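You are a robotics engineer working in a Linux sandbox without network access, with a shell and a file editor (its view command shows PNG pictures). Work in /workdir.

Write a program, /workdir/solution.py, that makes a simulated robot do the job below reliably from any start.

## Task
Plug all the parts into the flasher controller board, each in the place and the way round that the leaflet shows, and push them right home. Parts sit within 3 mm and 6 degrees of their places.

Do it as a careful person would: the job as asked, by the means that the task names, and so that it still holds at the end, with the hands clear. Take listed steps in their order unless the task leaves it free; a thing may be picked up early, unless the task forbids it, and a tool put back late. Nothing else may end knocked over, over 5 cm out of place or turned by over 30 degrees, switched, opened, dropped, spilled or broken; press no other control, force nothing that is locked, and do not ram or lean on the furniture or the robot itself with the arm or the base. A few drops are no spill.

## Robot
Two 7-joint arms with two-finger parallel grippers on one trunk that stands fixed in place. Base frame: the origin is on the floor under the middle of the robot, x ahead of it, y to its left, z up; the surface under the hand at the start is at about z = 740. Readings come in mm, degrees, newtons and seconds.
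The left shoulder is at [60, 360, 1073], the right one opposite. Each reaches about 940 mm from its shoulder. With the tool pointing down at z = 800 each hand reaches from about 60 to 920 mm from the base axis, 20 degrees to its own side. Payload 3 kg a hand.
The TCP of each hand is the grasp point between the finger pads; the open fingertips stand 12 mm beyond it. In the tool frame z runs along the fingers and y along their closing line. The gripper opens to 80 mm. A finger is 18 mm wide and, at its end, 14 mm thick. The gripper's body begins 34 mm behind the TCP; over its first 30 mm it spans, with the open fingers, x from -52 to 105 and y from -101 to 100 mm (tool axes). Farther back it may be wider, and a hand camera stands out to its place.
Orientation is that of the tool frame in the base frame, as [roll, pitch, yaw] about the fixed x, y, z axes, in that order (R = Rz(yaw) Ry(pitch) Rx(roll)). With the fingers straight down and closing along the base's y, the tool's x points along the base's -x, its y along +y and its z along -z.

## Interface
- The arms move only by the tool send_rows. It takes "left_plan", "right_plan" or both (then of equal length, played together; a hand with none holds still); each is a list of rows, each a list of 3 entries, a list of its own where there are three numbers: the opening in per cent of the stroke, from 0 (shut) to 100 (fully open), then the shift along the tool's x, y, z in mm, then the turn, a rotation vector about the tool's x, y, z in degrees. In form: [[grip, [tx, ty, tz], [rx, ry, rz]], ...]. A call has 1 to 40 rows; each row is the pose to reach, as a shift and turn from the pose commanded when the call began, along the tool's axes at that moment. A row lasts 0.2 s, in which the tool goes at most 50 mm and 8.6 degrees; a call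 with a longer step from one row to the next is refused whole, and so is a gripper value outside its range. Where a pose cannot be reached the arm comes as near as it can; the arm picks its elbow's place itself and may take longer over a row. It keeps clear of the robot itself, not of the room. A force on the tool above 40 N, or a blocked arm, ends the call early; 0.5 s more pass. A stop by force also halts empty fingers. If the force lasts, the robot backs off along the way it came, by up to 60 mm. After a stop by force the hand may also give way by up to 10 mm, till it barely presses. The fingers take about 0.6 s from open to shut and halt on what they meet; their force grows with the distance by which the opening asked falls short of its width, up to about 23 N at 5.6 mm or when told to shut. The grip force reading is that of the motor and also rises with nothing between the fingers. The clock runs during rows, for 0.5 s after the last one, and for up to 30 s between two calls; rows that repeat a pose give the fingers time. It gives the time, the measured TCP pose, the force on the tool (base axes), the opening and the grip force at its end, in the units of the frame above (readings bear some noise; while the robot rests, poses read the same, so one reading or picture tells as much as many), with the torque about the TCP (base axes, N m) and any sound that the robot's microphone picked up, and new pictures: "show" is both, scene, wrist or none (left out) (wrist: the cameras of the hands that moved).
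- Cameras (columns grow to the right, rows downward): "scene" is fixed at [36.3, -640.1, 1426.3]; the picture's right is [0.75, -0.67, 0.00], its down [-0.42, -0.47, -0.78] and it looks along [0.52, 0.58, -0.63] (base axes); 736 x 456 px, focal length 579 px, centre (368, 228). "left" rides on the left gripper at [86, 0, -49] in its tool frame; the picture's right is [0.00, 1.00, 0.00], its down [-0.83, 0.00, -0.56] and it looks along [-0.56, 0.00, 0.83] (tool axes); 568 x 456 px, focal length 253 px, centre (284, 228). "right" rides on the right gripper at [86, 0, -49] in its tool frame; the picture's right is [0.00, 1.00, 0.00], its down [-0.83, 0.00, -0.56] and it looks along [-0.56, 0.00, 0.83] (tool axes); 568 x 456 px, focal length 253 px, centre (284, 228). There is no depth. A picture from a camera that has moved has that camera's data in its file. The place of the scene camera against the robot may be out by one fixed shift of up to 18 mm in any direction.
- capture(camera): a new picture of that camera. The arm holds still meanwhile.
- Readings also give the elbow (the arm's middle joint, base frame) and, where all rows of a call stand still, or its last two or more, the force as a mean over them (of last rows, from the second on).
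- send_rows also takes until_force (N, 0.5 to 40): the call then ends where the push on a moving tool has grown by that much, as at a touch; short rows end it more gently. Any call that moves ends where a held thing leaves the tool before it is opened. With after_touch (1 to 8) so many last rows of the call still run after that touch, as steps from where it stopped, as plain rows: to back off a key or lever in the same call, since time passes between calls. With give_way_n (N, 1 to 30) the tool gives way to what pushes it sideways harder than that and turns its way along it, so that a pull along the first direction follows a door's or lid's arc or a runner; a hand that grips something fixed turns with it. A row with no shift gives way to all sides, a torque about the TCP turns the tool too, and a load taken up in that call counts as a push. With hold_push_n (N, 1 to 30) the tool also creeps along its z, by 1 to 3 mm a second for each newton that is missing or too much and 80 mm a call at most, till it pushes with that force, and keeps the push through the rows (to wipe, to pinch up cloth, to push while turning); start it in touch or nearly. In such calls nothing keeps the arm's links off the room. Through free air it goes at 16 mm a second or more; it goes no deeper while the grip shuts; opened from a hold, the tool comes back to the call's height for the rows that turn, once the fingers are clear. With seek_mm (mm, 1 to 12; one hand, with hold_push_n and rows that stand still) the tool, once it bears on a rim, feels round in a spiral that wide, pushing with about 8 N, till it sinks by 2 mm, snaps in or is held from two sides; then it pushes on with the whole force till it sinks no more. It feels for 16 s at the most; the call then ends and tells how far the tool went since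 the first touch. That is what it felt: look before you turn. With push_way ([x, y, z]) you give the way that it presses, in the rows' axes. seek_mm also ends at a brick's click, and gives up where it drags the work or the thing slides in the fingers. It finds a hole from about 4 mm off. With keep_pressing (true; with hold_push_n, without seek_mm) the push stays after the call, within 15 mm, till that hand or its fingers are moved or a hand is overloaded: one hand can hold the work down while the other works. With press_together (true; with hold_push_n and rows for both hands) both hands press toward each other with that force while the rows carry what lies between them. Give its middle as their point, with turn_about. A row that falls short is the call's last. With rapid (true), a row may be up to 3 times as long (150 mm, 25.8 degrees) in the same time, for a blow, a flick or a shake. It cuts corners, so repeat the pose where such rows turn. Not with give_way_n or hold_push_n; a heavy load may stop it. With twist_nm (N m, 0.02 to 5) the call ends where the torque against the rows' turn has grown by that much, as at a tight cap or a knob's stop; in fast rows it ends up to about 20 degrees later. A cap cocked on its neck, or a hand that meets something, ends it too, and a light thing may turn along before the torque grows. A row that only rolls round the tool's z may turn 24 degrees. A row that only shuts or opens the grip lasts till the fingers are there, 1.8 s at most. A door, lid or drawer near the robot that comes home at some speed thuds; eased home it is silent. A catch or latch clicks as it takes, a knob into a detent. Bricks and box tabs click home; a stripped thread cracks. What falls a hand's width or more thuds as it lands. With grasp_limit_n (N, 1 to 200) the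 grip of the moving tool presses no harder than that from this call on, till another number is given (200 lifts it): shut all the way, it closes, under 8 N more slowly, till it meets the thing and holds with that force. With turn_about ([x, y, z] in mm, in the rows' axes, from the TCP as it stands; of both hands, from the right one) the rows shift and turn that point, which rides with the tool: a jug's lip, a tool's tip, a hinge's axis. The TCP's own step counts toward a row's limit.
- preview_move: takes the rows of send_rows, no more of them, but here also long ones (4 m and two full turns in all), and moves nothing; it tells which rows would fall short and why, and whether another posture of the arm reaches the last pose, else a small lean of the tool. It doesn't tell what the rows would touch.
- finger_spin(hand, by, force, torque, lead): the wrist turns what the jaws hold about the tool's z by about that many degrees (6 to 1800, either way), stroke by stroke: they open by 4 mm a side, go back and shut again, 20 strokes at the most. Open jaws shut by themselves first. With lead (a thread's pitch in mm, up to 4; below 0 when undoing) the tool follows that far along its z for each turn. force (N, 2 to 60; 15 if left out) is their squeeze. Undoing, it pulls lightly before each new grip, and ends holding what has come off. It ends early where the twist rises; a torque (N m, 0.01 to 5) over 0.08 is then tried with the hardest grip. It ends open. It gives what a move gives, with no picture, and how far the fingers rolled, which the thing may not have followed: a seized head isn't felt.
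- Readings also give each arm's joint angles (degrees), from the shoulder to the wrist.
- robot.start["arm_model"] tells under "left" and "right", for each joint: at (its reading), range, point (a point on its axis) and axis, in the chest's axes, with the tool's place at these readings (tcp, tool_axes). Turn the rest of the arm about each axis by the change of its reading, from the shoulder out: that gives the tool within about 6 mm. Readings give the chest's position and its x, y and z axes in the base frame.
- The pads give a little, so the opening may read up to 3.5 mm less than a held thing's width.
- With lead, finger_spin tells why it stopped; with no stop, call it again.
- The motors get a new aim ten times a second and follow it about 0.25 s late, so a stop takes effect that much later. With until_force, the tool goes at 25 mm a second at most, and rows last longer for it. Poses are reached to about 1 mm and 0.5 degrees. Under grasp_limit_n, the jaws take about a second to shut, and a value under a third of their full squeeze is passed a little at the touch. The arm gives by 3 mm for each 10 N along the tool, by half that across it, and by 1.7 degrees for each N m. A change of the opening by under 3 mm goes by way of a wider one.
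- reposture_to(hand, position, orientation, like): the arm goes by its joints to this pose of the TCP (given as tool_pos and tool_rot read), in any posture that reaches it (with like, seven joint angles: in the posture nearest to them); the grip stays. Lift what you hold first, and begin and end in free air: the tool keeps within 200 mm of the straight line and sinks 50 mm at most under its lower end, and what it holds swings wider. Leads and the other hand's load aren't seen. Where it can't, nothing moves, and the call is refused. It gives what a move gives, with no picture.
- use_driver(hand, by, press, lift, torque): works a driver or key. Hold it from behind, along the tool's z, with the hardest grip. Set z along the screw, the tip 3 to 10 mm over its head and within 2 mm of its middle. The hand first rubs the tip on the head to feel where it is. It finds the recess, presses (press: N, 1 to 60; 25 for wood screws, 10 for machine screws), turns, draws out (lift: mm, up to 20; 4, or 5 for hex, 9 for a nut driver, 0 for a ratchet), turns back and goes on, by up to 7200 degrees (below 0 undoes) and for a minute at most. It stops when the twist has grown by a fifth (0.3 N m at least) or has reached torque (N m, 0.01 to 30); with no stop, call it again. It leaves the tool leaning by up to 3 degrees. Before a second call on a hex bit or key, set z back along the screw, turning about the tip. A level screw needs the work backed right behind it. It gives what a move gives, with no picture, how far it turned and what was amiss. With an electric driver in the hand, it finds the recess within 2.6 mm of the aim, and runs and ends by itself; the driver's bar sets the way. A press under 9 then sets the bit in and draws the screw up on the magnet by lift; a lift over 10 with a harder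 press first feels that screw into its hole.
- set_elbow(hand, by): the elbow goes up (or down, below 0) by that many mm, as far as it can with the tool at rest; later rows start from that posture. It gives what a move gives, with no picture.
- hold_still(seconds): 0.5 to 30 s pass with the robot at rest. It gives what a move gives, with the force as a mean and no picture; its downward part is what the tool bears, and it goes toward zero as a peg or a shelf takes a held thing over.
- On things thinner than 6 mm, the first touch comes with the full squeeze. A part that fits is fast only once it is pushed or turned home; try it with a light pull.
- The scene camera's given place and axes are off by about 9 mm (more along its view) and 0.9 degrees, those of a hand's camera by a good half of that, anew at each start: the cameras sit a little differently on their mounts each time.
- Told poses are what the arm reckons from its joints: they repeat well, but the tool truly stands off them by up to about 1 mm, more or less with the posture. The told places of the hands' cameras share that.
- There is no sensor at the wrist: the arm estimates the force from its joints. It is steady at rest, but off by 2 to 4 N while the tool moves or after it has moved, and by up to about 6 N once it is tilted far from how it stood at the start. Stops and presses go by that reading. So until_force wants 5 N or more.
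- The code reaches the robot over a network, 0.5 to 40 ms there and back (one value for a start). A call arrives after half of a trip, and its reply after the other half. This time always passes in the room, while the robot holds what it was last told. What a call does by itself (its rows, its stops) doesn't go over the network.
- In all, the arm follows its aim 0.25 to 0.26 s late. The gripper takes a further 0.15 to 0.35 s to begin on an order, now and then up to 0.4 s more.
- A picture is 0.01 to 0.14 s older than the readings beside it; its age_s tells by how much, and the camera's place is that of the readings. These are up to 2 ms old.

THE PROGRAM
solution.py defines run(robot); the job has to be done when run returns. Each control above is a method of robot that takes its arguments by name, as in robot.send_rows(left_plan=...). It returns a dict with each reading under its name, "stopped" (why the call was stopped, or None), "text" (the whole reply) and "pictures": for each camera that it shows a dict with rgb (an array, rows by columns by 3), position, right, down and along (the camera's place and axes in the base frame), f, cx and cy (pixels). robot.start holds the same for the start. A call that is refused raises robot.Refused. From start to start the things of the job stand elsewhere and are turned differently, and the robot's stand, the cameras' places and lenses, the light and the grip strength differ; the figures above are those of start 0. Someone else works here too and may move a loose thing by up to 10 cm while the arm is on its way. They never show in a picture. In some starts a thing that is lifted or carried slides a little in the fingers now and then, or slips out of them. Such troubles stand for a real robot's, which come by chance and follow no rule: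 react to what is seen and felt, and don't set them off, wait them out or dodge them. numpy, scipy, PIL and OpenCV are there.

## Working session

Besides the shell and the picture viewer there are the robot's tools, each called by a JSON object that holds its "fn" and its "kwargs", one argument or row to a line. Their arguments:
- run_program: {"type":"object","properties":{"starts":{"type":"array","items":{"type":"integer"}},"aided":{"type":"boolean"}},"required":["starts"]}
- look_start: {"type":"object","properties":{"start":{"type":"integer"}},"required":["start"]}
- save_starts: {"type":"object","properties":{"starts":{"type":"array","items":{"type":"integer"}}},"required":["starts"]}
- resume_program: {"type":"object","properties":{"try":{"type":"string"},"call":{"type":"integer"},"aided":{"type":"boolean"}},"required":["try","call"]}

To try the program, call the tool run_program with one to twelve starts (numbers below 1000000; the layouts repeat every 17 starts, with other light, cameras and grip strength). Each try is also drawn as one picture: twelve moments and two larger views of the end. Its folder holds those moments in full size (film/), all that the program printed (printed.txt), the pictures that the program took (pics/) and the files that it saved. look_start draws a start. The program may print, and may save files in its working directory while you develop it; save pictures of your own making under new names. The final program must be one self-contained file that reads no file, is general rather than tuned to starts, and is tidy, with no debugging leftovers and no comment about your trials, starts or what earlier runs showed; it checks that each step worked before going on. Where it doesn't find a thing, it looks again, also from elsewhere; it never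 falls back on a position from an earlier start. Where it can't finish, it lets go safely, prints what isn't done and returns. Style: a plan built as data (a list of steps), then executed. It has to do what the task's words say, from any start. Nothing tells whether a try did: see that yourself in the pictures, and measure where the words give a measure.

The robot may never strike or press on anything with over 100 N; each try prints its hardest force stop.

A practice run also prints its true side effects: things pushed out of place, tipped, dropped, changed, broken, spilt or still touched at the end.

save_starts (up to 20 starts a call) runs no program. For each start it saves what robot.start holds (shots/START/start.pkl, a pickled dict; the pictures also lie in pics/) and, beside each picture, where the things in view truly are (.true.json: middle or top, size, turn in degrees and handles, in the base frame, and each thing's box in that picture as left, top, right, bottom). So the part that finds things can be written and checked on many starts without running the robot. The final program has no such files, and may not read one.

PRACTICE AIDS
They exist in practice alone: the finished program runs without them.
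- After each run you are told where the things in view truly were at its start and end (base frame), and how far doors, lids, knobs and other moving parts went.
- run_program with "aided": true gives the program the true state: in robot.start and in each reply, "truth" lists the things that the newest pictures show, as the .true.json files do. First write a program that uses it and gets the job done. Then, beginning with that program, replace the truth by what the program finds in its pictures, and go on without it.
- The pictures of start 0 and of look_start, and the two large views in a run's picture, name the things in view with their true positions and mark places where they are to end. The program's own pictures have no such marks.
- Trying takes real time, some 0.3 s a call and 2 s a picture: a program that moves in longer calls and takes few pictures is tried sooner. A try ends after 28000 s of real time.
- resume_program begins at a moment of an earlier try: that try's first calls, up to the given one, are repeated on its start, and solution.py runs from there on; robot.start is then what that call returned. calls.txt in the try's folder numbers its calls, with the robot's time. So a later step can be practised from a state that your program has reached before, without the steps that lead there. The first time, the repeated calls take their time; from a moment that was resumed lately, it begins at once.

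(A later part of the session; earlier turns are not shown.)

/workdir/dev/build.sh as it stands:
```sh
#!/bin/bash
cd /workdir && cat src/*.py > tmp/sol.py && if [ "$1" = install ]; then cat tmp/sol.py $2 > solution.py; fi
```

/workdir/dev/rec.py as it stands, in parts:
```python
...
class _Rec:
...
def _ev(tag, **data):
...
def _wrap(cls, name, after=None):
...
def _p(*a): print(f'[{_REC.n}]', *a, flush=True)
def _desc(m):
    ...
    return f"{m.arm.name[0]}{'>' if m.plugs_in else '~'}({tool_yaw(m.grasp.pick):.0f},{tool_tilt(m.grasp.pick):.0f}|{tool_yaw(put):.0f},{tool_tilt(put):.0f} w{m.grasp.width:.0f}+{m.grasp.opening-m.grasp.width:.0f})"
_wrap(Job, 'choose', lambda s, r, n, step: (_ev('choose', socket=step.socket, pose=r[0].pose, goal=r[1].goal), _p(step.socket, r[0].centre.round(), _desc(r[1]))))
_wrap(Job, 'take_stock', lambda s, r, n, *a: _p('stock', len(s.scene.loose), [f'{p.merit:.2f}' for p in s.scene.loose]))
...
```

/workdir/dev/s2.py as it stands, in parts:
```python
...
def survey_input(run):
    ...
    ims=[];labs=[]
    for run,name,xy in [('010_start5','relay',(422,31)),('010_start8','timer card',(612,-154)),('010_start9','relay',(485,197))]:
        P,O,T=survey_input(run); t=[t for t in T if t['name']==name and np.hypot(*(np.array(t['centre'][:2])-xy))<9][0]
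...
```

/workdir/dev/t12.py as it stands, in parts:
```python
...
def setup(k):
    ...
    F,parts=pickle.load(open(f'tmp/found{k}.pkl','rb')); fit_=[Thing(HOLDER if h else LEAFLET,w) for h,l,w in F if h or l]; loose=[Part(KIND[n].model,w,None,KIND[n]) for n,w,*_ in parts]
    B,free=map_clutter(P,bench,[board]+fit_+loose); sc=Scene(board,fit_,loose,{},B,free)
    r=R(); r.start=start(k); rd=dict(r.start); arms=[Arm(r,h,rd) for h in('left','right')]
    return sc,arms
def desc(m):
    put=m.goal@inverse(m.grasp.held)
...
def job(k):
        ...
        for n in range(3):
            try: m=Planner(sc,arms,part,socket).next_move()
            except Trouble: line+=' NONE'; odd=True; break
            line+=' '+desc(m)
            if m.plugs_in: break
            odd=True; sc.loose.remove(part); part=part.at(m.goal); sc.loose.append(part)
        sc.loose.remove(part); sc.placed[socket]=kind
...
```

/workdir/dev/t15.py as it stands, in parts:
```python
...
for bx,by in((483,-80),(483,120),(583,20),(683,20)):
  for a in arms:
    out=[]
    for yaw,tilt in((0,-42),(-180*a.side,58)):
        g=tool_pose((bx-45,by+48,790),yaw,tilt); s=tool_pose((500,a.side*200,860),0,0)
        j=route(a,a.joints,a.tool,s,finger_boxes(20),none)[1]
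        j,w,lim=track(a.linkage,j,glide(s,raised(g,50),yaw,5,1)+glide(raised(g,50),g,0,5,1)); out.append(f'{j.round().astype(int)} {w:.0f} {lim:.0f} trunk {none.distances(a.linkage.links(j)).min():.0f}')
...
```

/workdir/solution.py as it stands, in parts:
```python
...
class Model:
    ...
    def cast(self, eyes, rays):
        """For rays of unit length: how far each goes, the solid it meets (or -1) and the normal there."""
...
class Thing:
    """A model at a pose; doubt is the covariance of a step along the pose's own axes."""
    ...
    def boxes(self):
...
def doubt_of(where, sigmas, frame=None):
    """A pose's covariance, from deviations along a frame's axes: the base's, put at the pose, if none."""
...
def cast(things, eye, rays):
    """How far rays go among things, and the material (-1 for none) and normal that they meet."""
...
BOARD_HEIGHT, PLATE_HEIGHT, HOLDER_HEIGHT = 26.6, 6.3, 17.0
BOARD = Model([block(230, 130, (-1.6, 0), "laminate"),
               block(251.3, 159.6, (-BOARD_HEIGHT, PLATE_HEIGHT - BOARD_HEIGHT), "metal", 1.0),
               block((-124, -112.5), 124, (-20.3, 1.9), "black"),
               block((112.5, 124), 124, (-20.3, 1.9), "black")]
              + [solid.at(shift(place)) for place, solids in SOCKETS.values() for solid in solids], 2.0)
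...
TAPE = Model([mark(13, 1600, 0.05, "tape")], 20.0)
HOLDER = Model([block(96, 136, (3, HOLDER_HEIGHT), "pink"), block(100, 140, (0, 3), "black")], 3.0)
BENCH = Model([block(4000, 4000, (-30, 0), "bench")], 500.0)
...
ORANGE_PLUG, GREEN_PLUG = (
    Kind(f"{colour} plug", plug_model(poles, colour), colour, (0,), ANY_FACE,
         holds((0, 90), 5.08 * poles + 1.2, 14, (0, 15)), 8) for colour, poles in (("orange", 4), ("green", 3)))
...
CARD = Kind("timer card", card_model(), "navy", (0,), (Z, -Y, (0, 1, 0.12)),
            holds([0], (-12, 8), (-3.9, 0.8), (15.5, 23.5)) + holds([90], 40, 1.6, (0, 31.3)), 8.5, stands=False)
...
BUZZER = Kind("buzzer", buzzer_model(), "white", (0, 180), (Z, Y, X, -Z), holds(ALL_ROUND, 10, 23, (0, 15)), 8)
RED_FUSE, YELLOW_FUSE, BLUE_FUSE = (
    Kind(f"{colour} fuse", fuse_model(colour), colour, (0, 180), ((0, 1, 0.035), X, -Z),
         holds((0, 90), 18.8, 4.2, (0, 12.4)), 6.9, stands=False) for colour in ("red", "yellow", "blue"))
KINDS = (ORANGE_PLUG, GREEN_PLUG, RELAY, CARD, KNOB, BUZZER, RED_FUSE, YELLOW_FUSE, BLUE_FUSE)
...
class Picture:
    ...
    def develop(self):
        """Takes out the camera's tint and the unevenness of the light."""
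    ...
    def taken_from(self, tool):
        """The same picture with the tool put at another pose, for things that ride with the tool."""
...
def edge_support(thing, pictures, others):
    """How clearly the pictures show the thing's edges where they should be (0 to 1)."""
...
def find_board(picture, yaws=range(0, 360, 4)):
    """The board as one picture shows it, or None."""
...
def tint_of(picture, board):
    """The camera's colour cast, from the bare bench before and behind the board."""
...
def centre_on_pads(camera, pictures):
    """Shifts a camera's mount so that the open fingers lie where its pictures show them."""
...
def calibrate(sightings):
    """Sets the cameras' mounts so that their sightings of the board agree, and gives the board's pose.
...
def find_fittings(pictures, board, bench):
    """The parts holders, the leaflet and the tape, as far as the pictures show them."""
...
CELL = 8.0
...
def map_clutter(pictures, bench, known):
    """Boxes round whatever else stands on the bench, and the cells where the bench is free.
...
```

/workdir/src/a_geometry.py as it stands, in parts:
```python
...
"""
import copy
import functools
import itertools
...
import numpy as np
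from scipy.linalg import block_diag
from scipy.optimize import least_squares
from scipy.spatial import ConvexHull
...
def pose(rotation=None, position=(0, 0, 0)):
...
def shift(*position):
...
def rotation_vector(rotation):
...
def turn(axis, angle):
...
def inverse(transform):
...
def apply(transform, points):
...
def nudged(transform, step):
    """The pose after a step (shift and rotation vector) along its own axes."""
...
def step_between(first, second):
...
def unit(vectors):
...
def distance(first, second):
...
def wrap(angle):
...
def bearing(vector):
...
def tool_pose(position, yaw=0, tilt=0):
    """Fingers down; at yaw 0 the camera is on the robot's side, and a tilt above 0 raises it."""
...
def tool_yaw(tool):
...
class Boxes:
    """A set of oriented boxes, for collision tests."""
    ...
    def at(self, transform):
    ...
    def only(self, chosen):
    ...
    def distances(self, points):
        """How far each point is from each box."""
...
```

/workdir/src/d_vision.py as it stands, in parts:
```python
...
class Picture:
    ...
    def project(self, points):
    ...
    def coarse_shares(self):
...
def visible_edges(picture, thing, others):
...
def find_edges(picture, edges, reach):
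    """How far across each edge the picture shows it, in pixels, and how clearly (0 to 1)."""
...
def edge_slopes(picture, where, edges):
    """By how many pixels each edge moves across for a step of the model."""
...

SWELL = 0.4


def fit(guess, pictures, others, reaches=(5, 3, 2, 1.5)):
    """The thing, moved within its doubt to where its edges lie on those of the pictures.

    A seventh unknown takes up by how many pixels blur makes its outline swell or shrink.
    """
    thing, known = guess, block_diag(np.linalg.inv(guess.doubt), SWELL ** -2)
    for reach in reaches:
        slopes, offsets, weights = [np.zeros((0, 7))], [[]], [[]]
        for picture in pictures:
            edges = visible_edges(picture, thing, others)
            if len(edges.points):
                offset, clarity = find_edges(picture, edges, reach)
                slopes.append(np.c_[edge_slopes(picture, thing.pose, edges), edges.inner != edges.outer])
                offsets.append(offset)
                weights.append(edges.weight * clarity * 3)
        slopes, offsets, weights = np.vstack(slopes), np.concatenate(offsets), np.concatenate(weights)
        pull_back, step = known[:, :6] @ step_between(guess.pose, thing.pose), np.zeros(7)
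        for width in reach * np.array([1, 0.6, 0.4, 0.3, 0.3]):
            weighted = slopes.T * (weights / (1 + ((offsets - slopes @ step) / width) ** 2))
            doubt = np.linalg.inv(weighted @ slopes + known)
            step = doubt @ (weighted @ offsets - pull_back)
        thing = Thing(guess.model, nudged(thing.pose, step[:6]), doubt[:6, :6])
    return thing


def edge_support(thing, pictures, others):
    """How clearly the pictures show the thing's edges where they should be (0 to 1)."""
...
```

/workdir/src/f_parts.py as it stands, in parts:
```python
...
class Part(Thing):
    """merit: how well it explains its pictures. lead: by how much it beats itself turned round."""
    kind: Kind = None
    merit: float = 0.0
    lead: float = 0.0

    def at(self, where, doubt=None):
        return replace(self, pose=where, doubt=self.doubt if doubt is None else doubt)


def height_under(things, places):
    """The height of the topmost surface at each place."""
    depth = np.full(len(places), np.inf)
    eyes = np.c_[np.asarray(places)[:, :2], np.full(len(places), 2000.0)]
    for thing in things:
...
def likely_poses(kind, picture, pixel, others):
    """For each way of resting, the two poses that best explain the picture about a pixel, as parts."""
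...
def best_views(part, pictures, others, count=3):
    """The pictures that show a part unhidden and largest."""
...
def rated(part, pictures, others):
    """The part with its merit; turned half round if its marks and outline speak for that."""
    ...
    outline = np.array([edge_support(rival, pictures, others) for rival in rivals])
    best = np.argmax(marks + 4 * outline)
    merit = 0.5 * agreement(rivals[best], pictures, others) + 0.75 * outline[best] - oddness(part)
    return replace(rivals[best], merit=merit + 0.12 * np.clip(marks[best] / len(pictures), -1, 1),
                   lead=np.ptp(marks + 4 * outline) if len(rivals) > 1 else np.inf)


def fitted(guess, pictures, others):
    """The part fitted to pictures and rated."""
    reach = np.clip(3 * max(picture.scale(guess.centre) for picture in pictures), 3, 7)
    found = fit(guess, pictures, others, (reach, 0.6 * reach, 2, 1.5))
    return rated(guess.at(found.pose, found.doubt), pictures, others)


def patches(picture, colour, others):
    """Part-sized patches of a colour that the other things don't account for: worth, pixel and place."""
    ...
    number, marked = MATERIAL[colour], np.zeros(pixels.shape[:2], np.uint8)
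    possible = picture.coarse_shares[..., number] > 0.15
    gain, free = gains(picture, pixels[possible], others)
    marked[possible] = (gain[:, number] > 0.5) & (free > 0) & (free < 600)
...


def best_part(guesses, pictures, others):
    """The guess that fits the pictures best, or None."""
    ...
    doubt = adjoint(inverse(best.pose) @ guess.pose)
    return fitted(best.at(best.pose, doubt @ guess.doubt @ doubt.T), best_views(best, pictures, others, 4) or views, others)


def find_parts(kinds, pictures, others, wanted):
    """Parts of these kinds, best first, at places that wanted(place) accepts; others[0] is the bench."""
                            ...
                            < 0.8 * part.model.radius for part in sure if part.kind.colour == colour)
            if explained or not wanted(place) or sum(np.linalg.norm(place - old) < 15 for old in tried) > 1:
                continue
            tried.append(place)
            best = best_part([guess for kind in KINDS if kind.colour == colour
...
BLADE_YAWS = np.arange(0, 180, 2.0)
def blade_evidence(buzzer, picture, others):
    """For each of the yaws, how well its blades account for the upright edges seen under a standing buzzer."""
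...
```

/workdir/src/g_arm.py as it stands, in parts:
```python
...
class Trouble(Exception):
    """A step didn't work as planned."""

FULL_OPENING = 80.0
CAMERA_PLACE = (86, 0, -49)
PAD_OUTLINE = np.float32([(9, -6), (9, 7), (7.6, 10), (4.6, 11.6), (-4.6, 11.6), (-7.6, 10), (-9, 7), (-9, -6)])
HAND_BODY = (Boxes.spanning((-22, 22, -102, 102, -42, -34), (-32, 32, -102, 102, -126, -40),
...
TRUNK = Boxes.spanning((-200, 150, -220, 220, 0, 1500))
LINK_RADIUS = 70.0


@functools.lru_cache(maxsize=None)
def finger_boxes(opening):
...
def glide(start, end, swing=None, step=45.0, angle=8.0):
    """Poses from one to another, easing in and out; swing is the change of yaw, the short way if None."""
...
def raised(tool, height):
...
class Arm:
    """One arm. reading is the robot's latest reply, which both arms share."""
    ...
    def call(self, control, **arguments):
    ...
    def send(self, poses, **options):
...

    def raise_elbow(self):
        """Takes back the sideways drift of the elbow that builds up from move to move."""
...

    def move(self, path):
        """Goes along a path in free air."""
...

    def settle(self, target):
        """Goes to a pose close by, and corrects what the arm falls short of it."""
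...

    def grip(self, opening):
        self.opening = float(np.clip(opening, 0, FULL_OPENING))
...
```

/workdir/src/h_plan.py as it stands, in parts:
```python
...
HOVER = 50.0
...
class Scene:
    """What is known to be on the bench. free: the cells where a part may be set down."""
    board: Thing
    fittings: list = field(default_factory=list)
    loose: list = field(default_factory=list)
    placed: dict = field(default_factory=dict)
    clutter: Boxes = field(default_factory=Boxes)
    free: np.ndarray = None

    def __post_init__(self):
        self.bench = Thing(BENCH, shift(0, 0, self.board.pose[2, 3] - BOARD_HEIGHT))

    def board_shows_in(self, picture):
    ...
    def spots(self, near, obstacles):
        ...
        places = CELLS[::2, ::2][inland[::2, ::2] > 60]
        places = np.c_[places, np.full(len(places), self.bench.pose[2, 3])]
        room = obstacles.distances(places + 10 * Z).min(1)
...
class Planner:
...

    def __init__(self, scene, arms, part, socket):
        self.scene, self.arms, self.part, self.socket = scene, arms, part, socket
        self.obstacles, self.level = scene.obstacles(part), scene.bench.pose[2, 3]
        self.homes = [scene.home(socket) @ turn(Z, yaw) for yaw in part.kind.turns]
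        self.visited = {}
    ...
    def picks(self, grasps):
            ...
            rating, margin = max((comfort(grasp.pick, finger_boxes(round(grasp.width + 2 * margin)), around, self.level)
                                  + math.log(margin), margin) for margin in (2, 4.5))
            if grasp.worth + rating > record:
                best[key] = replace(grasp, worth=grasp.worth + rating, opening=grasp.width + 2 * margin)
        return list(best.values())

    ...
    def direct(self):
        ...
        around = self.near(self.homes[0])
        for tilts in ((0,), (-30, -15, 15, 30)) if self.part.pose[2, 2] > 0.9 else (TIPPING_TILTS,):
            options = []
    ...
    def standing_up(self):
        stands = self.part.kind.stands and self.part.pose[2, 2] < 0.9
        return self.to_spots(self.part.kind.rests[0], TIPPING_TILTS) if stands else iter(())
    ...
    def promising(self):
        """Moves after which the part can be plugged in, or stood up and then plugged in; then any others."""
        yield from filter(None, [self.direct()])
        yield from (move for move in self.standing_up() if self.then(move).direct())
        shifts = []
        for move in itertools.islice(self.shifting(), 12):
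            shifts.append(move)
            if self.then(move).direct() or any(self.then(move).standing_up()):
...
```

```bash
cd /workdir && cp -r src tmp/src_v1 && python3 - <<'EOF'
import re
def sub(f,a,b,c=1):
    s=open(f).read(); assert a in s,(f,a); open(f,'w').write(s.replace(a,b) if c==0 else s.replace(a,b,c))
# --- fit without the swell
s=open('src/d_vision.py').read()
i,j=s.index('SWELL = 0.4'),s.index('def edge_support')
s=s[:i]+'''def fit(guess, pictures, others, reaches=(5, 3, 2, 1.5)):
    """The thing, moved within its doubt to where its edges lie on those of the pictures."""
    thing, known = guess, np.linalg.inv(guess.doubt)
    for reach in reaches:
        slopes, offsets, weights = [np.zeros((0, 6))], [[]], [[]]
        for picture in pictures:
            edges = visible_edges(picture, thing, others)
            if len(edges.points):
                offset, clarity = find_edges(picture, edges, reach)
                slopes.append(edge_slopes(picture, thing.pose, edges))
                offsets.append(offset)
                weights.append(edges.weight * clarity * 3)
        slopes, offsets, weights = np.vstack(slopes), np.concatenate(offsets), np.concatenate(weights)
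        pull_back, step = known @ step_between(guess.pose, thing.pose), np.zeros(6)
        for width in reach * np.array([1, 0.6, 0.4, 0.3, 0.3]):
            weighted = slopes.T * (weights / (1 + ((offsets - slopes @ step) / width) ** 2))
            doubt = np.linalg.inv(weighted @ slopes + known)
            step = doubt @ (weighted @ offsets - pull_back)
        thing = replace(guess, pose=nudged(thing.pose, step), doubt=doubt)
    return thing


'''+s[j:]
open('src/d_vision.py','w').write(s)
sub('src/a_geometry.py','from scipy.linalg import block_diag\n','')
# --- parts
sub('src/f_parts.py','''    """merit: how well it explains its pictures. lead: by how much it beats itself turned round."""
    kind: Kind = None
    merit: float = 0.0
    lead: float = 0.0
''','''    """merit: how well it explains its pictures. lead: by how much it beats itself turned round.

    blades_seen: whether the yaw of a buzzer, which doesn't show from above, has been found.
    """
    kind: Kind = None
    merit: float = 0.0
    lead: float = 0.0
    blades_seen: bool = False

    @property
    def upright(self):
        return self.pose[2, 2] > 0.9
''')
sub('src/f_parts.py','''    best = np.argmax(marks + 4 * outline)
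''','''    support = marks + 4 * outline
    support[0] += min(part.lead, 1)
    best = np.argmax(support)
''')
sub('src/f_parts.py','''    return replace(rivals[best], merit=merit + 0.12 * np.clip(marks[best] / len(pictures), -1, 1),
                   lead=np.ptp(marks + 4 * outline) if len(rivals) > 1 else np.inf)
''','''    return replace(rivals[best], merit=merit + 0.12 * np.clip(marks[best] / len(pictures), -1, 1), lead=np.ptp(support))
''')
sub('src/f_parts.py','''    found = fit(guess, pictures, others, (reach, 0.6 * reach, 2, 1.5))
    return rated(guess.at(found.pose, found.doubt), pictures, others)
''','''    return rated(fit(guess, pictures, others, (reach, 0.6 * reach, 2, 1.5)), pictures, others)
''')
sub('src/f_parts.py','''    return fitted(best.at(best.pose, doubt @ guess.doubt @ doubt.T), best_views(best, pictures, others, 4) or views, others)
''','''    again = replace(best, doubt=doubt @ guess.doubt @ doubt.T, lead=0.0)
    return fitted(again, best_views(best, pictures, others, 4) or views, others)
''')
sub('src/f_parts.py','''    possible = picture.coarse_shares[..., number] > 0.15
''','''    possible = picture.coarse_shares[..., [number] + [MATERIAL["grey"]] * (colour == "black")].sum(-1) > 0.15
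''')
EOF
cat > dev/s3.py <<'EOF'
from s2 import *
ims=[]
for run,name,xy in [('010_start5','relay',(422,31)),('010_start9','relay',(485,197))]:
    P,O,T=survey_input(run); t=[t for t in T if t['name']==name and np.hypot(*(np.array(t['centre'][:2])-xy))<9][0]
    near=lambda pl: np.hypot(*(pl[:2]-xy))<45
    for k,p in enumerate(P):
        for w,px,pl in patches(p,'black',O):
            if near(pl):
                G=[g for kind in(RELAY,KNOB) for g in likely_poses(kind,p,px,O)]; b=best_part(G,P,O)
                print(k,round(w),(px-p.project(np.array(t['centre']))).round(),b and (b.kind.name,b.centre.round(),round(b.merit,2),round(b.pose[2,2],1)))
EOF
time timeout 550 python3 dev/s3.py
```

```text
0 22 [-0.  1.] ('knob', array([422.,  28., 749.]), np.float64(0.37), np.float64(-0.1))
1 17 [0. 0.] ('relay', array([422.,  31., 758.]), np.float64(0.4), np.float64(1.0))
2 29 [4. 1.] ('knob', array([424.,  31., 749.]), np.float64(0.34), np.float64(-1.0))
5 80 [-1.  2.] ('relay', array([422.,  30., 758.]), np.float64(0.79), np.float64(1.0))
6 105 [-0.  3.] ('knob', array([422.,  32., 749.]), np.float64(0.42), np.float64(-0.1))
7 98 [4. 1.] ('knob', array([418.,  30., 749.]), np.float64(0.38), np.float64(-0.1))
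8 3 [-23.   6.] None
11 67 [1. 1.] ('knob', array([424.,  31., 749.]), np.float64(0.34), np.float64(-1.0))
12 127 [-1.  2.] ('relay', array([422.,  30., 758.]), np.float64(0.79), np.float64(1.0))
13 92 [ 2. -0.] ('knob', array([422.,  32., 749.]), np.float64(0.42), np.float64(-0.1))
0 20 [-1.  2.] ('relay', array([485., 198., 759.]), np.float64(0.84), np.float64(1.0))
2 81 [-2.  1.] ('relay', array([485., 198., 759.]), np.float64(0.84), np.float64(1.0))
5 83 [-1.  2.] ('knob', array([487., 200., 750.]), np.float64(0.45), np.float64(-0.2))
6 79 [2. 2.] ('relay', array([485., 201., 759.]), np.float64(0.4), np.float64(-1.0))
7 50 [ 7. 16.] ('relay', array([489., 199., 759.]), np.float64(0.42), np.float64(1.0))
11 26 [-2.  3.] ('relay', array([485., 201., 759.]), np.float64(0.41), np.float64(-1.0))
12 93 [3. 1.] ('relay', array([485., 201., 759.]), np.float64(0.41), np.float64(-1.0))
13 49 [1. 4.] ('relay', array([487., 195., 759.]), np.float64(0.5), np.float64(1.0))
real	0m21.122s
user	0m20.587s
sys	0m0.338s
```

```bash
cd /workdir && python3 - <<'EOF'
def sub(f,a,b,c=1):
    s=open(f).read(); assert a in s,(f,a); open(f,'w').write(s.replace(a,b) if c==0 else s.replace(a,b,c))
sub('src/f_parts.py','''            if explained or not wanted(place) or sum(np.linalg.norm(place - old) < 15 for old in tried) > 1:
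                continue
''','''            tries = 5 if any(np.linalg.norm(place - part.centre) < 20 for part in found) else 2
            if explained or not wanted(place) or sum(np.linalg.norm(place - old) < 15 for old in tried) >= tries:
                continue
''')
# --- arm
s=open('src/g_arm.py').read()
i,j=s.index('    def raise_elbow'),s.index('    def move(self')
s=s[:i]+'''    def reposture(self):
        """Goes to the parking pose by the joints, which undoes the drift that they gather from move to move."""
        orientation = Rotation.from_matrix(self.parking[:3, :3]).as_euler("xyz", degrees=True)
        if self.call(self.robot.reposture_to, hand=self.name, position=self.parking[:3, 3].tolist(),
                     orientation=orientation.tolist(), like=PARKED_JOINTS):
            raise Trouble(f"the {self.name} arm was held up")

'''+s[j:]
i,j=s.index('    def settle'),s.index('    def grip')
s=s[:i]+'''    def move_to(self, target):
        """Goes straight to a pose close by."""
        self.move(glide(self.tool, target, step=20, angle=5))

    def feel(self, target, force, slowly=4.0):
        """Goes up or down to a pose, the last stretch slowly. Tells whether it met that force on the way."""
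        before = raised(target, np.clip(self.tool[2, 3] - target[2, 3], -slowly, slowly))
        path = glide(self.tool, before, step=5, angle=2) + glide(before, target, step=1.2)
        return self.send(path[:40] or [target], until_force=force) is not None

    def seek(self, force, radius):
        """Feels round for the hole under what it holds, and pushes down into it."""
        self.send([self.tool] * 2, hold_push_n=force, seek_mm=radius, push_way=(-self.tool[2, :3]).tolist())

'''+s[j:]
s=s.replace('LINK_RADIUS = 70.0\n','LINK_RADIUS = 70.0\nPARKED_JOINTS = [-30, -26, 0, 148, 0, 58, -30]\n')
open('src/g_arm.py','w').write(s)
EOF
cat > src/i_look.py <<'EOF'


# ----------------------------------------------------------------------------------------------
# Looking over the bench
# ----------------------------------------------------------------------------------------------

# A camera's places about a point on the bench, for the left arm: ahead, to the left, height, yaw and tilt.
TOUR = ((-110, 290, 280, 0, 34), (0, 290, 270, 0, 12), (0, 140, 270, 0, 12), (-110, 130, 280, 0, 34),
        (-110, -10, 240, 0, 25), (-60, 110, 200, -60, 10))
CLOSE_VIEWS = ((-30, 0, 200, 0, 25), (-95, 25, 155, -15, 0), (-15, 80, 165, -80, 8))
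# The hand's poses for seeing under a buzzer, the best first: tilt, height, and how far back it stays.
PEEKS = ((-30, 28, 0), (-30, 28, 40), (-20, 20, 40), (-10, 15, 80), (-30, 42, 20))
PEEK_OPENING = 50
WORK_AREA = (420, 270)
SURE = 0.5


class BoardMoved(Trouble):
    """The board isn't where it was found."""


def camera_at(position, yaw, tilt):
    """The tool's pose that puts its camera at a place."""
    return shift(position - apply(tool_pose((0, 0, 0), yaw, tilt), CAMERA_PLACE)) @ tool_pose((0, 0, 0), yaw, tilt)


def loosened(part, sigmas):
    """The thing as a guess, with deviations along the base's axes about its middle."""
    if getattr(part, "kind", None) in (KNOB, BUZZER) and part.upright:
        sigmas = (*sigmas[:5], 0.01)
    return replace(part, doubt=doubt_of(part.pose, sigmas, shift(part.centre)))


class Workplace:
    """The two arms, of which one works while the other is parked, and what they have seen.

    leads: places where a part that is missing is likeliest to be.
    """

    def __init__(self, robot, needed):
        reading = dict(robot.start)
        self.arms = [Arm(robot, name, reading) for name in ("left", "right")]
        self.needed, self.scene, self.leads = needed, None, []

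    def way_to(self, arm, goal, carried=Boxes(), left_out=None):
        fingers = finger_boxes(round(max(arm.opening, arm.width)))
        return route(arm, arm.joints, arm.tool, goal, carried + fingers, self.scene.obstacles(left_out))

    def go(self, arm, goal, carried=Boxes(), left_out=None):
        """Takes a hand to a pose through free air."""
        found = self.way_to(arm, goal, carried, left_out)
        if not found:
            raise Trouble(f"the {arm.name} arm has no way there")
        arm.move(found[0])

    def park(self, *arms):
        """Takes hands out of the way; where the joints have no path there, by way of a place high up."""
        for arm in arms:
            if distance(arm.tool, arm.parking) > 20:
                high = [pose(arm.tool[:3, :3], (x, y, 1030)) for x in (450, 540, 360)
                        for y in (300 * arm.side, arm.tool[1, 3])]
                self.go(arm, next((goal for goal in (arm.parking, *high) if self.way_to(arm, goal)), arm.parking))
                arm.reposture()

    def switch_to(self, arm):
        self.park(self.arms[self.arms[0] is arm])

    def pictures_from(self, arm, tools):
        """Pictures from those of the poses that the hand can get to."""
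        self.switch_to(arm)
        for tool in tools:
            if self.way_to(arm, tool):
                self.go(arm, tool)
                yield arm.picture()

    def views_about(self, arm, point, views):
        arm.opening, foot = FULL_OPENING, np.r_[point[:2], self.scene.level]
        return list(self.pictures_from(arm, [camera_at(foot + (ahead, aside * arm.side, height), yaw * arm.side, tilt)
                                             for ahead, aside, height, yaw, tilt in views]))

    def side_views(self, arm, point):
        """Pictures of a point under the hand, from either side of where its camera is now."""
        return self.pictures_from(arm, [shift(point + 15 * Z) @ turn(Z, yaw) @ shift(-point) @ arm.tool for yaw in (40, -40)])

    def best_visit(self, rated_tools, opening):
        """The best arm and pose among rated poses, with room and reach taken into account; or None."""
        obstacles, fingers = self.scene.obstacles(), finger_boxes(opening)
        roomy = [(rating + comfort(tool, fingers, obstacles, self.scene.level), tool) for rating, tool in rated_tools]
        options = sorted(((rating - awkwardness(arm, tool), arm, tool) for rating, tool in roomy for arm in self.arms
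                          if rating > -np.inf and arm.reaches(tool)), key=lambda option: -option[0])
        return next(((arm, tool) for _, arm, tool in options[:40]
                     if visit(arm, arm.joints, arm.tool, tool, fingers, obstacles) is not None), None)

    def first_look(self):
        """Finds the board from high up, and gives the pictures."""
        for ahead, aside, height, tilt in ((520, 260, 1200, 25), (400, 200, 1150, 10), (560, 200, 1150, 34)):
            pictures = []
            for arm in self.arms:
                arm.opening = FULL_OPENING
                arm.move(glide(arm.tool, camera_at((ahead, aside * arm.side, height), 0, tilt)))
                pictures.append(arm.picture())
            board = next(filter(None, map(find_board, pictures)), None)
            if board:
                self.scene = Scene(board, self.scene.placed if self.scene else {})
                for picture in pictures:
                    picture.camera.tint = tint_of(picture, board)
                    picture.develop()
                self.scene.fittings = find_fittings(pictures, board, self.scene.bench)
                return pictures
        raise Trouble("the board is nowhere to be seen")

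    def survey(self):
        """Calibrates the cameras and finds what is on the bench."""
        pictures = self.first_look()
        for arm in self.arms:
            pictures += self.views_about(arm, self.scene.board.pose[:3, 3], TOUR)
        yaws = bearing(self.scene.board.pose[:3, 0]) + np.arange(-4, 5, 2)
        sightings = [(picture, inverse(picture.pose) @ board.pose, board.doubt) for picture in pictures
                     if self.scene.board_shows_in(picture) for board in [find_board(picture, yaws)] if board]
        if len(sightings) < 3:
            raise Trouble("the board shows in too few pictures")
        calibrate(sightings)
        for arm in self.arms:
            centre_on_pads(arm.camera, pictures)
        self.scene = Scene(Thing(BOARD, calibrate(sightings)), self.scene.placed)
        self.take_stock(pictures)
        self.search()

    def take_stock(self, pictures):
        scene = self.scene
        scene.fittings = find_fittings(pictures, scene.board, scene.bench)
        self.leads = self.look_for_missing(pictures)
        solid = [thing for thing in scene.things(scene.bench) if thing.model is not TAPE]
        scene.clutter, scene.free = map_clutter(pictures, scene.bench, solid)

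    def in_work_area(self, place):
        return np.all(np.abs(apply(inverse(self.scene.board.pose), place)[:2]) < WORK_AREA)

    def note(self, part, instead_of=None):
        """Enters a part in the scene."""
        scene = self.scene
        scene.loose = [other for other in scene.loose if other is not instead_of] + [part]
        scene.clutter = scene.clutter.only(scene.clutter.distances(part.centre)[0] > part.model.radius + CELL)
        return part

    def forget(self, part):
        self.scene.loose = [other for other in self.scene.loose if other is not part]

    def missing(self):
        """The kinds of which fewer parts are known than needed."""
        known = [*self.scene.placed.values(), *(part.kind for part in self.scene.loose)]
        return [kind for kind in KINDS if known.count(kind) < self.needed.count(kind)]

    def look_for_missing(self, pictures):
        """Enters the missing parts that the pictures show, and gives the places where they leave doubt."""
        found = find_parts(self.missing(), pictures, self.scene.things(), self.in_work_area)
        for part in found:
            if part.merit > SURE and part.kind in self.missing():
                self.note(part)
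        return [part.centre for part in found if part.merit <= SURE]

    def search(self):
        """Looks for the missing parts from close by: at the leads, on the holders, then all over."""
        places = [*self.leads, *(thing.centre for thing in self.scene.fittings if thing.model is HOLDER)]
        grid = apply(self.scene.board.pose, list(itertools.product((-330, -110, 110, 330), (-170, 0, 160), [0])))
        self.leads = []
        for place in places + sorted(grid, key=lambda place: np.linalg.norm(place - [*places, grid[0]][0])):
            if self.missing():
                self.look_for_missing(self.views_about(self.arms[int(place[1] < 0)], place, CLOSE_VIEWS))

    def look_at(self, arm, part):
        """Checks that a part under a hand lies where it should, and gives it as seen from there."""
        pictures, others = [], self.scene.things(part)
        for picture in itertools.chain([arm.picture()], self.side_views(arm, part.centre)):
            pictures.append(picture)
            seen = fitted(loosened(part, (2.5, 2.5, 0.5, 1, 1, 4)), pictures, others)
            if not 0.3 < seen.merit < 0.62:
                break
        if seen.merit < SURE - 0.05:
            self.forget(part)
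            self.leads.append(part.centre)
            raise Trouble("it isn't where it was")
        seen.blades_seen &= np.linalg.norm(seen.centre - part.centre) < 3.5
        return self.note(seen, instead_of=part)

    def registered(self, picture, others):
        """The picture with its hand's pose corrected by where it shows the board."""
        board, around = self.scene.board, [*self.scene.things(self.scene.board), *others]
        found = fit(loosened(board, (2, 2, 2, 0.3, 0.3, 0.5)), [picture], around, (7, 4, 2, 1.5))
        if edge_support(found, [picture], around) < 0.2:
            raise BoardMoved("the board isn't where it was")
        return picture.taken_from(board.pose @ inverse(found.pose) @ picture.tool)

    def peeks(self, buzzer, taken, yaw):
        """Rated poses with a clear sight of a buzzer's blades, new in direction and best at a slant to that yaw."""
        others, foot = self.scene.things(buzzer), np.r_[buzzer.centre[:2], buzzer.boxes.lowest]
        for (rank, (tilt, height, back)), way in itertools.product(enumerate(PEEKS), range(0, 360, 15)):
            tool = shift(foot + height * Z) @ turn(Z, way) @ tool_pose((-back, 0, 0), 0, tilt)
            sight = foot + 2 * Z - apply(tool, CAMERA_PLACE)
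            clear = cast(others, apply(tool, CAMERA_PLACE), unit(sight)[None])[0][0] > np.linalg.norm(sight)
            if clear and all(abs(wrap(way - tool_yaw(other))) > 20 for other in taken):
                slant = abs(abs(wrap(2 * (way - yaw))) / 2 - 30) if taken else 0
                yield -0.7 * rank - slant / 20 - (abs(wrap(way - tool_yaw(taken[-1]))) / 150 if taken else 0), tool

    def find_blades(self, buzzer):
        """Looks under a standing buzzer from several sides, and gives it with its yaw if that shows."""
        evidence, taken, margin = np.zeros(len(BLADE_YAWS)), [], 0.0
        while len(taken) < 5 and (len(taken) < 2 or margin < 0.3):
            found = self.best_visit(self.peeks(buzzer, taken, BLADE_YAWS[evidence.argmax()]), PEEK_OPENING)
            if not found:
                break
            arm, tool = found
            self.switch_to(arm)
            arm.opening = PEEK_OPENING
            self.go(arm, hover_over(tool))
            before, buzzer = buzzer, self.look_at(arm, buzzer)
            if np.linalg.norm(buzzer.centre - before.centre) > 3.5:
                raise Trouble("it has been moved")
            self.go(arm, hover_over(tool))
            if arm.feel(tool, 8, slowly=0):
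                raise Trouble("the hand met something")
            picture, others = arm.picture(), self.scene.things(buzzer)
            arm.move_to(hover_over(tool))
            evidence += blade_evidence(fit(loosened(buzzer, (1.5, 1.5, 0.5, 0.5, 0.5, 0)), [picture], others), picture, others)
            taken.append(tool)
            margin = evidence.max() - evidence[np.abs(wrap(2 * (BLADE_YAWS - BLADE_YAWS[evidence.argmax()]))) > 18].max()
        where = shift(buzzer.pose[:3, 3]) @ turn(Z, BLADE_YAWS[evidence.argmax()])
        return self.note(replace(buzzer, pose=where, blades_seen=margin > 0.08), instead_of=buzzer)
EOF
cat > src/j_job.py <<'EOF'


# ----------------------------------------------------------------------------------------------
# The job
# ----------------------------------------------------------------------------------------------

@dataclass(frozen=True)
class Step:
    kind: Kind
    socket: str


PLAN = [
    Step(ORANGE_PLUG, "12 V IN"), Step(GREEN_PLUG, "LAMP 1"), Step(GREEN_PLUG, "LAMP 2"), Step(GREEN_PLUG, "LAMP 3"),
    Step(CARD, "TIMER"), Step(RELAY, "RELAY 1"), Step(RELAY, "RELAY 2"), Step(RELAY, "RELAY 3"),
    Step(KNOB, "RATE"), Step(BUZZER, "BUZZER"),
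    Step(BLUE_FUSE, "FUSE 3"), Step(YELLOW_FUSE, "FUSE 2"), Step(RED_FUSE, "FUSE 1"),
]

TOUCH, PUSH = 6.0, 22.0
# The tries at a socket: whether to aim by the picture taken above it, and which way to try the part turned.
AIMS = ((False, 0), (True, 0), (False, 1), (False, -1))


@dataclass(eq=False)
class Load:
    """A part in a hand. Its pose is in the tool's axes; origin is where it was taken from."""
    arm: Arm
    part: Part
    width: float
    origin: np.ndarray

    @property
    def in_room(self):
        return self.part.at(self.arm.tool @ self.part.pose)

    @property
    def slipped_out(self):
        return self.arm.width < min(self.width - 2.5, 1.0)

    def tool_for(self, goal):
        return goal @ inverse(self.part.pose)


class Job(Workplace):
    """tried: the tool's poses at the grasps so far, so that one that came to nothing isn't tried again."""

    def __init__(self, robot, plan):
        super().__init__(robot, [step.kind for step in plan])
        self.load, self.tried = None, []

    def choose(self, step):
        """A part for a step and its next move, or None."""
        home = self.scene.home(step.socket)
        for part in sorted((part for part in self.scene.loose if part.kind is step.kind),
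                           key=lambda part: distance(part.pose, home)):
            if part.kind is BUZZER and part.upright and not part.blades_seen:
                part = self.find_blades(part)
            self.park(*self.arms)
            move = Planner(self.scene, self.arms, part, step.socket, self.tried).next_move()
            if move:
                return part, move
        return None

    def take(self, part, move):
        arm, grasp = move.arm, move.grasp
        arm.opening = grasp.opening
        self.go(arm, hover_over(grasp.pick), left_out=part)
        seen = self.look_at(arm, part)
        change = step_between(part.pose, seen.pose)
        if np.linalg.norm(change[3:]) > 20 or seen.blades_seen != part.blades_seen:
            raise Trouble("it doesn't lie as it did")
        swing = rotation_vector(seen.pose @ inverse(part.pose))[2]
        pick = shift(*seen.centre[:2], 0) @ turn(Z, swing) @ shift(*-part.centre[:2], 0) @ grasp.pick
        self.tried.append(grasp.pick)
        arm.move_to(raised(pick, HOVER - 15))
        to_the_bench = finger_boxes(0).at(pick).lowest < self.scene.level + 1
        if arm.feel(raised(pick, -2 * to_the_bench), TOUCH, slowly=8):
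            if not to_the_bench or arm.tool[2, 3] > pick[2, 3] + 2:
                raise Trouble("the fingers met something")
            arm.move([raised(arm.tool, 0.4)])
        held = pinched(inverse(arm.tool) @ seen.pose, grasp.hold)
        arm.grip(0)
        if not grasp.width - 3.5 < arm.width < grasp.width + 2.5:
            raise Trouble(f"the fingers shut to {arm.width:.1f} mm")
        self.forget(seen)
        self.load = Load(arm, seen.at(held), arm.width, seen.pose)
        arm.move_to(hover_over(arm.tool))

    def carry_to(self, goal):
        """Brings the load over a goal, finds how it sits in the fingers, and gives the picture."""
        load, arm = self.load, self.load.arm
        self.go(arm, hover_over(load.tool_for(goal)), load.part.boxes)
        if load.slipped_out:
            raise Trouble("it slipped out of the fingers")
        picture, part, others = arm.picture(), load.in_room, self.scene.things()
        firm, slid = (fit(replace(part, doubt=doubt_of(part.pose, sigmas, arm.tool)), [picture], others, reaches)
                      for sigmas, reaches in (((0.5, 0.3, 0.5, 0.7, 1.5, 0.7), (4, 2, 1.5)),
                                              ((3, 0.4, 3, 1, 8, 1), (12, 8, 5, 3, 2, 1.5))))
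        supports = [edge_support(thing, [picture], others) for thing in (firm, slid)]
        load.part = load.part.at(inverse(picture.tool) @ (slid if supports[1] > supports[0] + 0.08 else firm).pose)
        return picture

    def let_go(self, arm):
        self.load = None
        arm.grip(arm.width + RELEASE)
        arm.move_to(hover_over(arm.tool))

    def set_down(self, goal):
        load, arm = self.load, self.load.arm
        self.carry_to(goal)
        put = load.tool_for(goal)
        arm.move_to(raised(put, HOVER - 15))
        if arm.feel(raised(put, -2.5), TOUCH - 1, slowly=8):
            arm.move([raised(arm.tool, 0.3)])
        aside = load.in_room.centre - apply(goal, load.part.model.centre)
        part = self.note(replace(load.part, pose=shift(*aside[:2], 0) @ goal, blades_seen=False))
        self.let_go(arm)
        self.look_at(arm, part)

    def push_in(self, goal):
        """Feels the load into its socket and pushes it home. Tells whether it snapped in."""
        load, arm = self.load, self.load.arm
        put = load.tool_for(goal)
        arm.move_to(raised(put, HOVER - 15))
        arm.move_to(raised(put, load.part.kind.depth + 6))
        arm.sounds = ""
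        arm.feel(raised(put, -2), TOUCH + 2, slowly=25)
        arm.seek(PUSH, 3)
        return "snap" in arm.sounds

    def plug_in(self, step, goal):
        load, arm = self.load, self.load.arm
        for by_picture, way in AIMS:
            picture = self.carry_to(goal)
            correction = picture.tool @ inverse(self.registered(picture, [load.in_room]).tool)
            aim = goal @ turn(Z, way * (11 if step.kind is BUZZER else 3))
            if self.push_in(correction @ aim if by_picture else aim):
                self.let_go(arm)
                return self.check_seat(arm, step, goal)
            arm.move_to(raised(arm.tool, 25))
        raise Trouble("it doesn't go in")

    def seat_of(self, arm, kind, goal):
        """A part as the hand above its socket sees it there, and whether it is right home."""
        home, pictures, others = Part(kind.model, goal, kind=kind, lead=1.0), [], self.scene.things()
        for picture in itertools.chain([arm.picture()], self.side_views(arm, home.centre)):
            pictures.append(self.registered(picture, [home]))
            snug = fitted(loosened(home, (0.4, 0.4, 0.4, 0.7, 0.7, 0.7)), pictures, others)
            loose = max((fitted(loosened(home.at(raised(goal, height)), (1.5, 1.5, 2.5, 4, 4, 4)), pictures, others)
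                         for height in (0, 4, 8)), key=lambda part: part.merit)
            for part in (loose, snug):
                miss = step_between(goal, part.pose)
                if (np.linalg.norm(miss[:3]) < 1.8 and np.linalg.norm(miss[3:]) < 5
                        and part.merit > max(loose.merit - 0.06, SURE - 0.05)):
                    return part, True
        return loose, False

    def press_on(self, part):
        """Presses on the top of a part with the shut fingers, and gives the arm that did."""
        top = np.r_[part.centre[:2], apply(part.pose, part.model.corners)[:, 2].max()]
        found = self.best_visit([(0, tool_pose(top + FINGERTIP * Z, yaw)) for yaw in range(0, 360, 30)], 0)
        if not found:
            raise Trouble("there is no room to press on it")
        arm, tool = found
        self.switch_to(arm)
        arm.grip(0)
        self.go(arm, hover_over(tool))
        arm.feel(raised(tool, -part.kind.depth - 8), PUSH, slowly=20)
        arm.move_to(hover_over(tool))
        return arm

    def check_seat(self, arm, step, goal):
        """Enters a part as plugged in, if it is right home or can be pressed home."""
        part, at_home = self.seat_of(arm, step.kind, goal)
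        miss = step_between(goal, part.pose)
        if not at_home and part.merit > SURE and math.hypot(*miss[:2]) < 2 and np.linalg.norm(miss[3:]) < 20:
            part, at_home = self.seat_of(self.press_on(part), step.kind, goal)
        if not at_home:
            self.leads.append(part.centre)
            if part.merit > SURE:
                self.note(part)
            raise Trouble("it doesn't sit right")
        self.scene.placed[step.socket] = step.kind

    def free_hands(self):
        """Puts a load back where it came from or, failing that, down where it is, and lifts the hands clear."""
        if self.load:
            load, arm = self.load, self.load.arm
            self.leads.append(load.in_room.centre)
            with contextlib.suppress(Trouble):
                arm.grip(0)
                if not load.slipped_out:
                    self.set_down(load.origin)
            if self.load and not load.slipped_out:
                self.leads.append(load.in_room.centre)
                arm.feel(raised(arm.tool, self.scene.level - load.in_room.boxes.lowest - 2), TOUCH)
            self.load = None
        for arm in self.arms:
            if arm.opening == 0:
                arm.grip(arm.width + RELEASE)
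            if arm.tool[2, 3] < self.scene.level + 80:
                arm.move_to(hover_over(arm.tool))

    def recover(self, trouble):
        """After a trouble: frees the hands, and finds again what has gone missing."""
        with contextlib.suppress(Trouble):
            self.free_hands()
            if isinstance(trouble, BoardMoved):
                self.park(*self.arms)
                self.survey()
            elif self.leads:
                self.search()

    def carry_out(self, step):
        """Works on a step until it is done, or until there is nothing more to try."""
        for _ in range(8):
            try:
                part, move = self.choose(step) or (None, None)
                if not move:
                    return
                self.take(part, move)
                if move.plugs_in:
                    return self.plug_in(step, move.goal)
                self.set_down(move.goal)
            except Trouble as trouble:
                print(f"{step.kind.name} for {step.socket}: {trouble}")
                self.recover(trouble)

    def undone(self, plan):
        return [step for step in plan if not self.scene or step.socket not in self.scene.placed]


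def run(robot):
    job = Job(robot, PLAN)
    for _ in range(3):
        try:
            job.survey()
            for step in job.undone(PLAN):
                job.carry_out(step)
            job.park(*job.arms)
        except Trouble as trouble:
            print(trouble)
        if not job.undone(PLAN):
            print("All the parts are plugged in.")
            return
    print("Not done:", "; ".join(f"{step.kind.name} into {step.socket}" for step in job.undone(PLAN)))
EOF
python3 - <<'EOF'
import os; os.chdir('/workdir')
def sub(f,a,b,c=1):
    s=open(f).read(); assert a in s,(f,a); open(f,'w').write(s.replace(a,b) if c==0 else s.replace(a,b,c))
sub('src/a_geometry.py','import copy\n','import contextlib\nimport copy\n')
sub('src/g_arm.py','FULL_OPENING = 80.0\n','FULL_OPENING = 80.0\nFINGERTIP = 11.6\n')
f='src/h_plan.py'
sub(f,'''    """What is known to be on the bench. free: the cells where a part may be set down."""
    board: Thing
    fittings: list = field(default_factory=list)
    loose: list = field(default_factory=list)
    placed: dict = field(default_factory=dict)
''','''    """What is known to be on the bench.

    placed: the kind of part in each socket that is done. free: the cells where a part may be set down.
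    """
    board: Thing
    placed: dict
    fittings: list = field(default_factory=list)
    loose: list = field(default_factory=list)
''')
sub(f,'''        self.bench = Thing(BENCH, shift(0, 0, self.board.pose[2, 3] - BOARD_HEIGHT))
''','''        self.level = self.board.pose[2, 3] - BOARD_HEIGHT
        self.bench = Thing(BENCH, shift(0, 0, self.level))
''')
sub(f,'np.full(len(places), self.bench.pose[2, 3])','np.full(len(places), self.level)')
sub(f,'''    def __init__(self, scene, arms, part, socket):
        self.scene, self.arms, self.part, self.socket = scene, arms, part, socket
        self.obstacles, self.level = scene.obstacles(part), scene.bench.pose[2, 3]
''','''    def __init__(self, scene, arms, part, socket, tried):
        self.scene, self.arms, self.part, self.tried = scene, arms, part, tried
        self.obstacles, self.level = scene.obstacles(part), scene.level
''')
sub(f,'''                                  + math.log(margin), margin) for margin in (2, 4.5))
''','''                                  + math.log(margin), margin) for margin in (2, 4.5))
            rating -= 2 * sum(np.abs(step_between(grasp.pick, pick)).max() < 10 for pick in self.tried
                              if distance(grasp.pick, pick) < 10)
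''')
sub(f,'if self.part.pose[2, 2] > 0.9 else (TIPPING_TILTS,)','if self.part.upright else (TIPPING_TILTS,)')
sub(f,'self.part.kind.stands and self.part.pose[2, 2] < 0.9','self.part.kind.stands and not self.part.upright')
sub(f,'''        yield from filter(None, [self.direct()])
        yield from (move for move in self.standing_up() if self.then(move).direct())
''','''        yield from (move for move in self.standing_up() if self.then(move).direct())
        if self.part.kind is not BUZZER or self.part.blades_seen:
            yield from filter(None, [self.direct()])
''')
sub(f,'''"""Moves after which the part can be plugged in, or stood up and then plugged in; then any others."""''','''"""Moves that plug the part in or make that possible, the shortest way first; then any others."""''')
EOF
cat > dev/rec_tail.py <<'EOF'
_wrap(Job, 'choose', lambda s, r, n, step: _p(step.socket, 'NONE') if r is None else (_ev('choose', socket=step.socket, pose=r[0].pose, goal=r[1].goal), _p(step.socket, r[0].centre.round(), f'up {r[0].pose[2,2]:.1f}', _desc(r[1]))))
_wrap(Job, 'take_stock', lambda s, r, n, *a: _p('stock', len(s.scene.loose), ' '.join(f'{p.merit:.2f}' for p in s.scene.loose), [k.name for k in s.missing()]))
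_wrap(Job, 'look_for_missing', lambda s, r, n, pics: _p('  looked', len(pics), 'missing', [k.name for k in s.missing()], 'last', s.scene.loose and (s.scene.loose[-1].kind.name, s.scene.loose[-1].centre.round(), round(s.scene.loose[-1].merit, 2))))
_wrap(Job, 'look_at', lambda s, r, n, arm, part: _p(f'  look {(r.centre-part.centre).round(1)} merit {r.merit:.2f} lead {r.lead:.1f} calls {_REC.n-n}'))
_wrap(Job, 'find_blades', lambda s, r, n, b: (_ev('blades', pose=r.pose), _p(f'  blades {bearing(r.pose[:3,0]):.0f} {r.blades_seen} calls {_REC.n-n}', [(t['yaw']) for t in s.arms[0].reading.get('truth') or [] if t['name'] == 'buzzer'])))
_wrap(Job, 'seat_of', lambda s, r, n, arm, kind, goal: _p(f'  seat {r[1]} {step_between(goal, r[0].pose).round(1)} merit {r[0].merit:.2f} calls {_REC.n-n}'))
_wrap(Job, 'push_in', lambda s, r, n, goal: _p(f'  push {r} off {(s.load.arm.tool - s.load.tool_for(goal))[:3,3].round(1)} {s.load.arm.sounds}'))
_oc = Job.carry_to
def _carry(s, goal):
    before = s.load.part.pose; _ev('carry', held=before, kind=s.load.part.kind.name); r = _oc(s, goal); c = s.load.part.model.centre; _ev('carried', held=s.load.part.pose, before=before, kind=s.load.part.kind.name)
    _p(f'  held {(apply(s.load.part.pose, c) - apply(before, c)).round(1)} {rotation_vector(s.load.part.pose @ inverse(before)).round(1)} sup {edge_support(s.load.in_room, [r], s.scene.things()):.2f}')
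    return r
Job.carry_to = _carry
_run = run
def run(robot):
    global _REC
    np.set_printoptions(suppress=True, precision=2, linewidth=170)
    _REC = _Rec(robot)
    try: _run(_REC)
    except Exception: traceback.print_exc()
    finally:
        if 'replay' not in type(robot).__dict__: pickle.dump((_REC.log, _EVENTS), open('rec.pkl', 'wb'))
        print('\n' * 3000 + '.')
EOF
python3 - <<'EOF'
s=open('/workdir/dev/rec.py').read(); s=s[:s.index("_wrap(Job, 'choose'")]+open('/workdir/dev/rec_tail.py').read(); open('/workdir/dev/rec.py','w').write(s)
EOF
rm dev/rec_tail.py; dev/build.sh install dev/rec.py; python3 -m pyflakes solution.py 2>&1 | head; python3 -c "import solution"
```

```text
python3.13: No module named pyflakes
```

```bash
cd /workdir && python3 - <<'EOF'
def sub(f,a,b,c=1):
    s=open(f).read(); assert a in s,(f,a); open(f,'w').write(s.replace(a,b) if c==0 else s.replace(a,b,c))
sub('src/i_look.py','''        seen.blades_seen &= np''','''        if len(pictures) > 1:
            self.go(arm, pictures[0].tool)
        seen.blades_seen &= np''')
sub('src/i_look.py','''            self.go(arm, hover_over(tool))
            if arm.feel(tool, 8, slowly=0):''','''            if arm.feel(tool, 8, slowly=0):''')
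sub('dev/t12.py',"sc=Scene(board,fit_,loose,{},B,free)","sc=Scene(board,{},fit_,loose,B,free)")
sub('dev/t12.py',"    return sc,arms\n","""    for a in arms:
        rd[a.name+'_joint angles']=a.linkage.follow(np.array(PARKED_JOINTS,float),glide(a.linkage.posed(np.array(PARKED_JOINTS,float))[0],a.parking,step=10,angle=2))[-1]
        rd[a.name+'_tool_pos']=a.parking[:3,3]; rd[a.name+'_tool_rot']=[180,0,180]
    return sc,arms
""")
sub('dev/t12.py',"""            try: m=Planner(sc,arms,part,socket).next_move()
            except Trouble: line+=' NONE'; odd=True; break
""","""            part.blades_seen=part.upright; m=Planner(sc,arms,part,socket,[]).next_move()
            if not m: line+=' NONE'; odd=True; break
""")
sub('dev/t12.py',"            odd=True; sc.loose","            odd|=n>0 or 'fuse' not in kind.name; sc.loose")
EOF
dev/build.sh install dev/rec.py; cd dev && timeout 200 python3 -c "
from t12 import *
sc,arms=setup(0); print([a.joints for a in arms])" && (nohup python3 t12.py > ../tmp/t12.out 2>&1 &)
```

```text
[array([-30.18, -25.54,  -0.27, 148.02,  -0.14,  57.53, -30.35]), array([-30.19, -25.52,  -0.28, 148.  ,  -0.14,  57.52, -30.37])]
```

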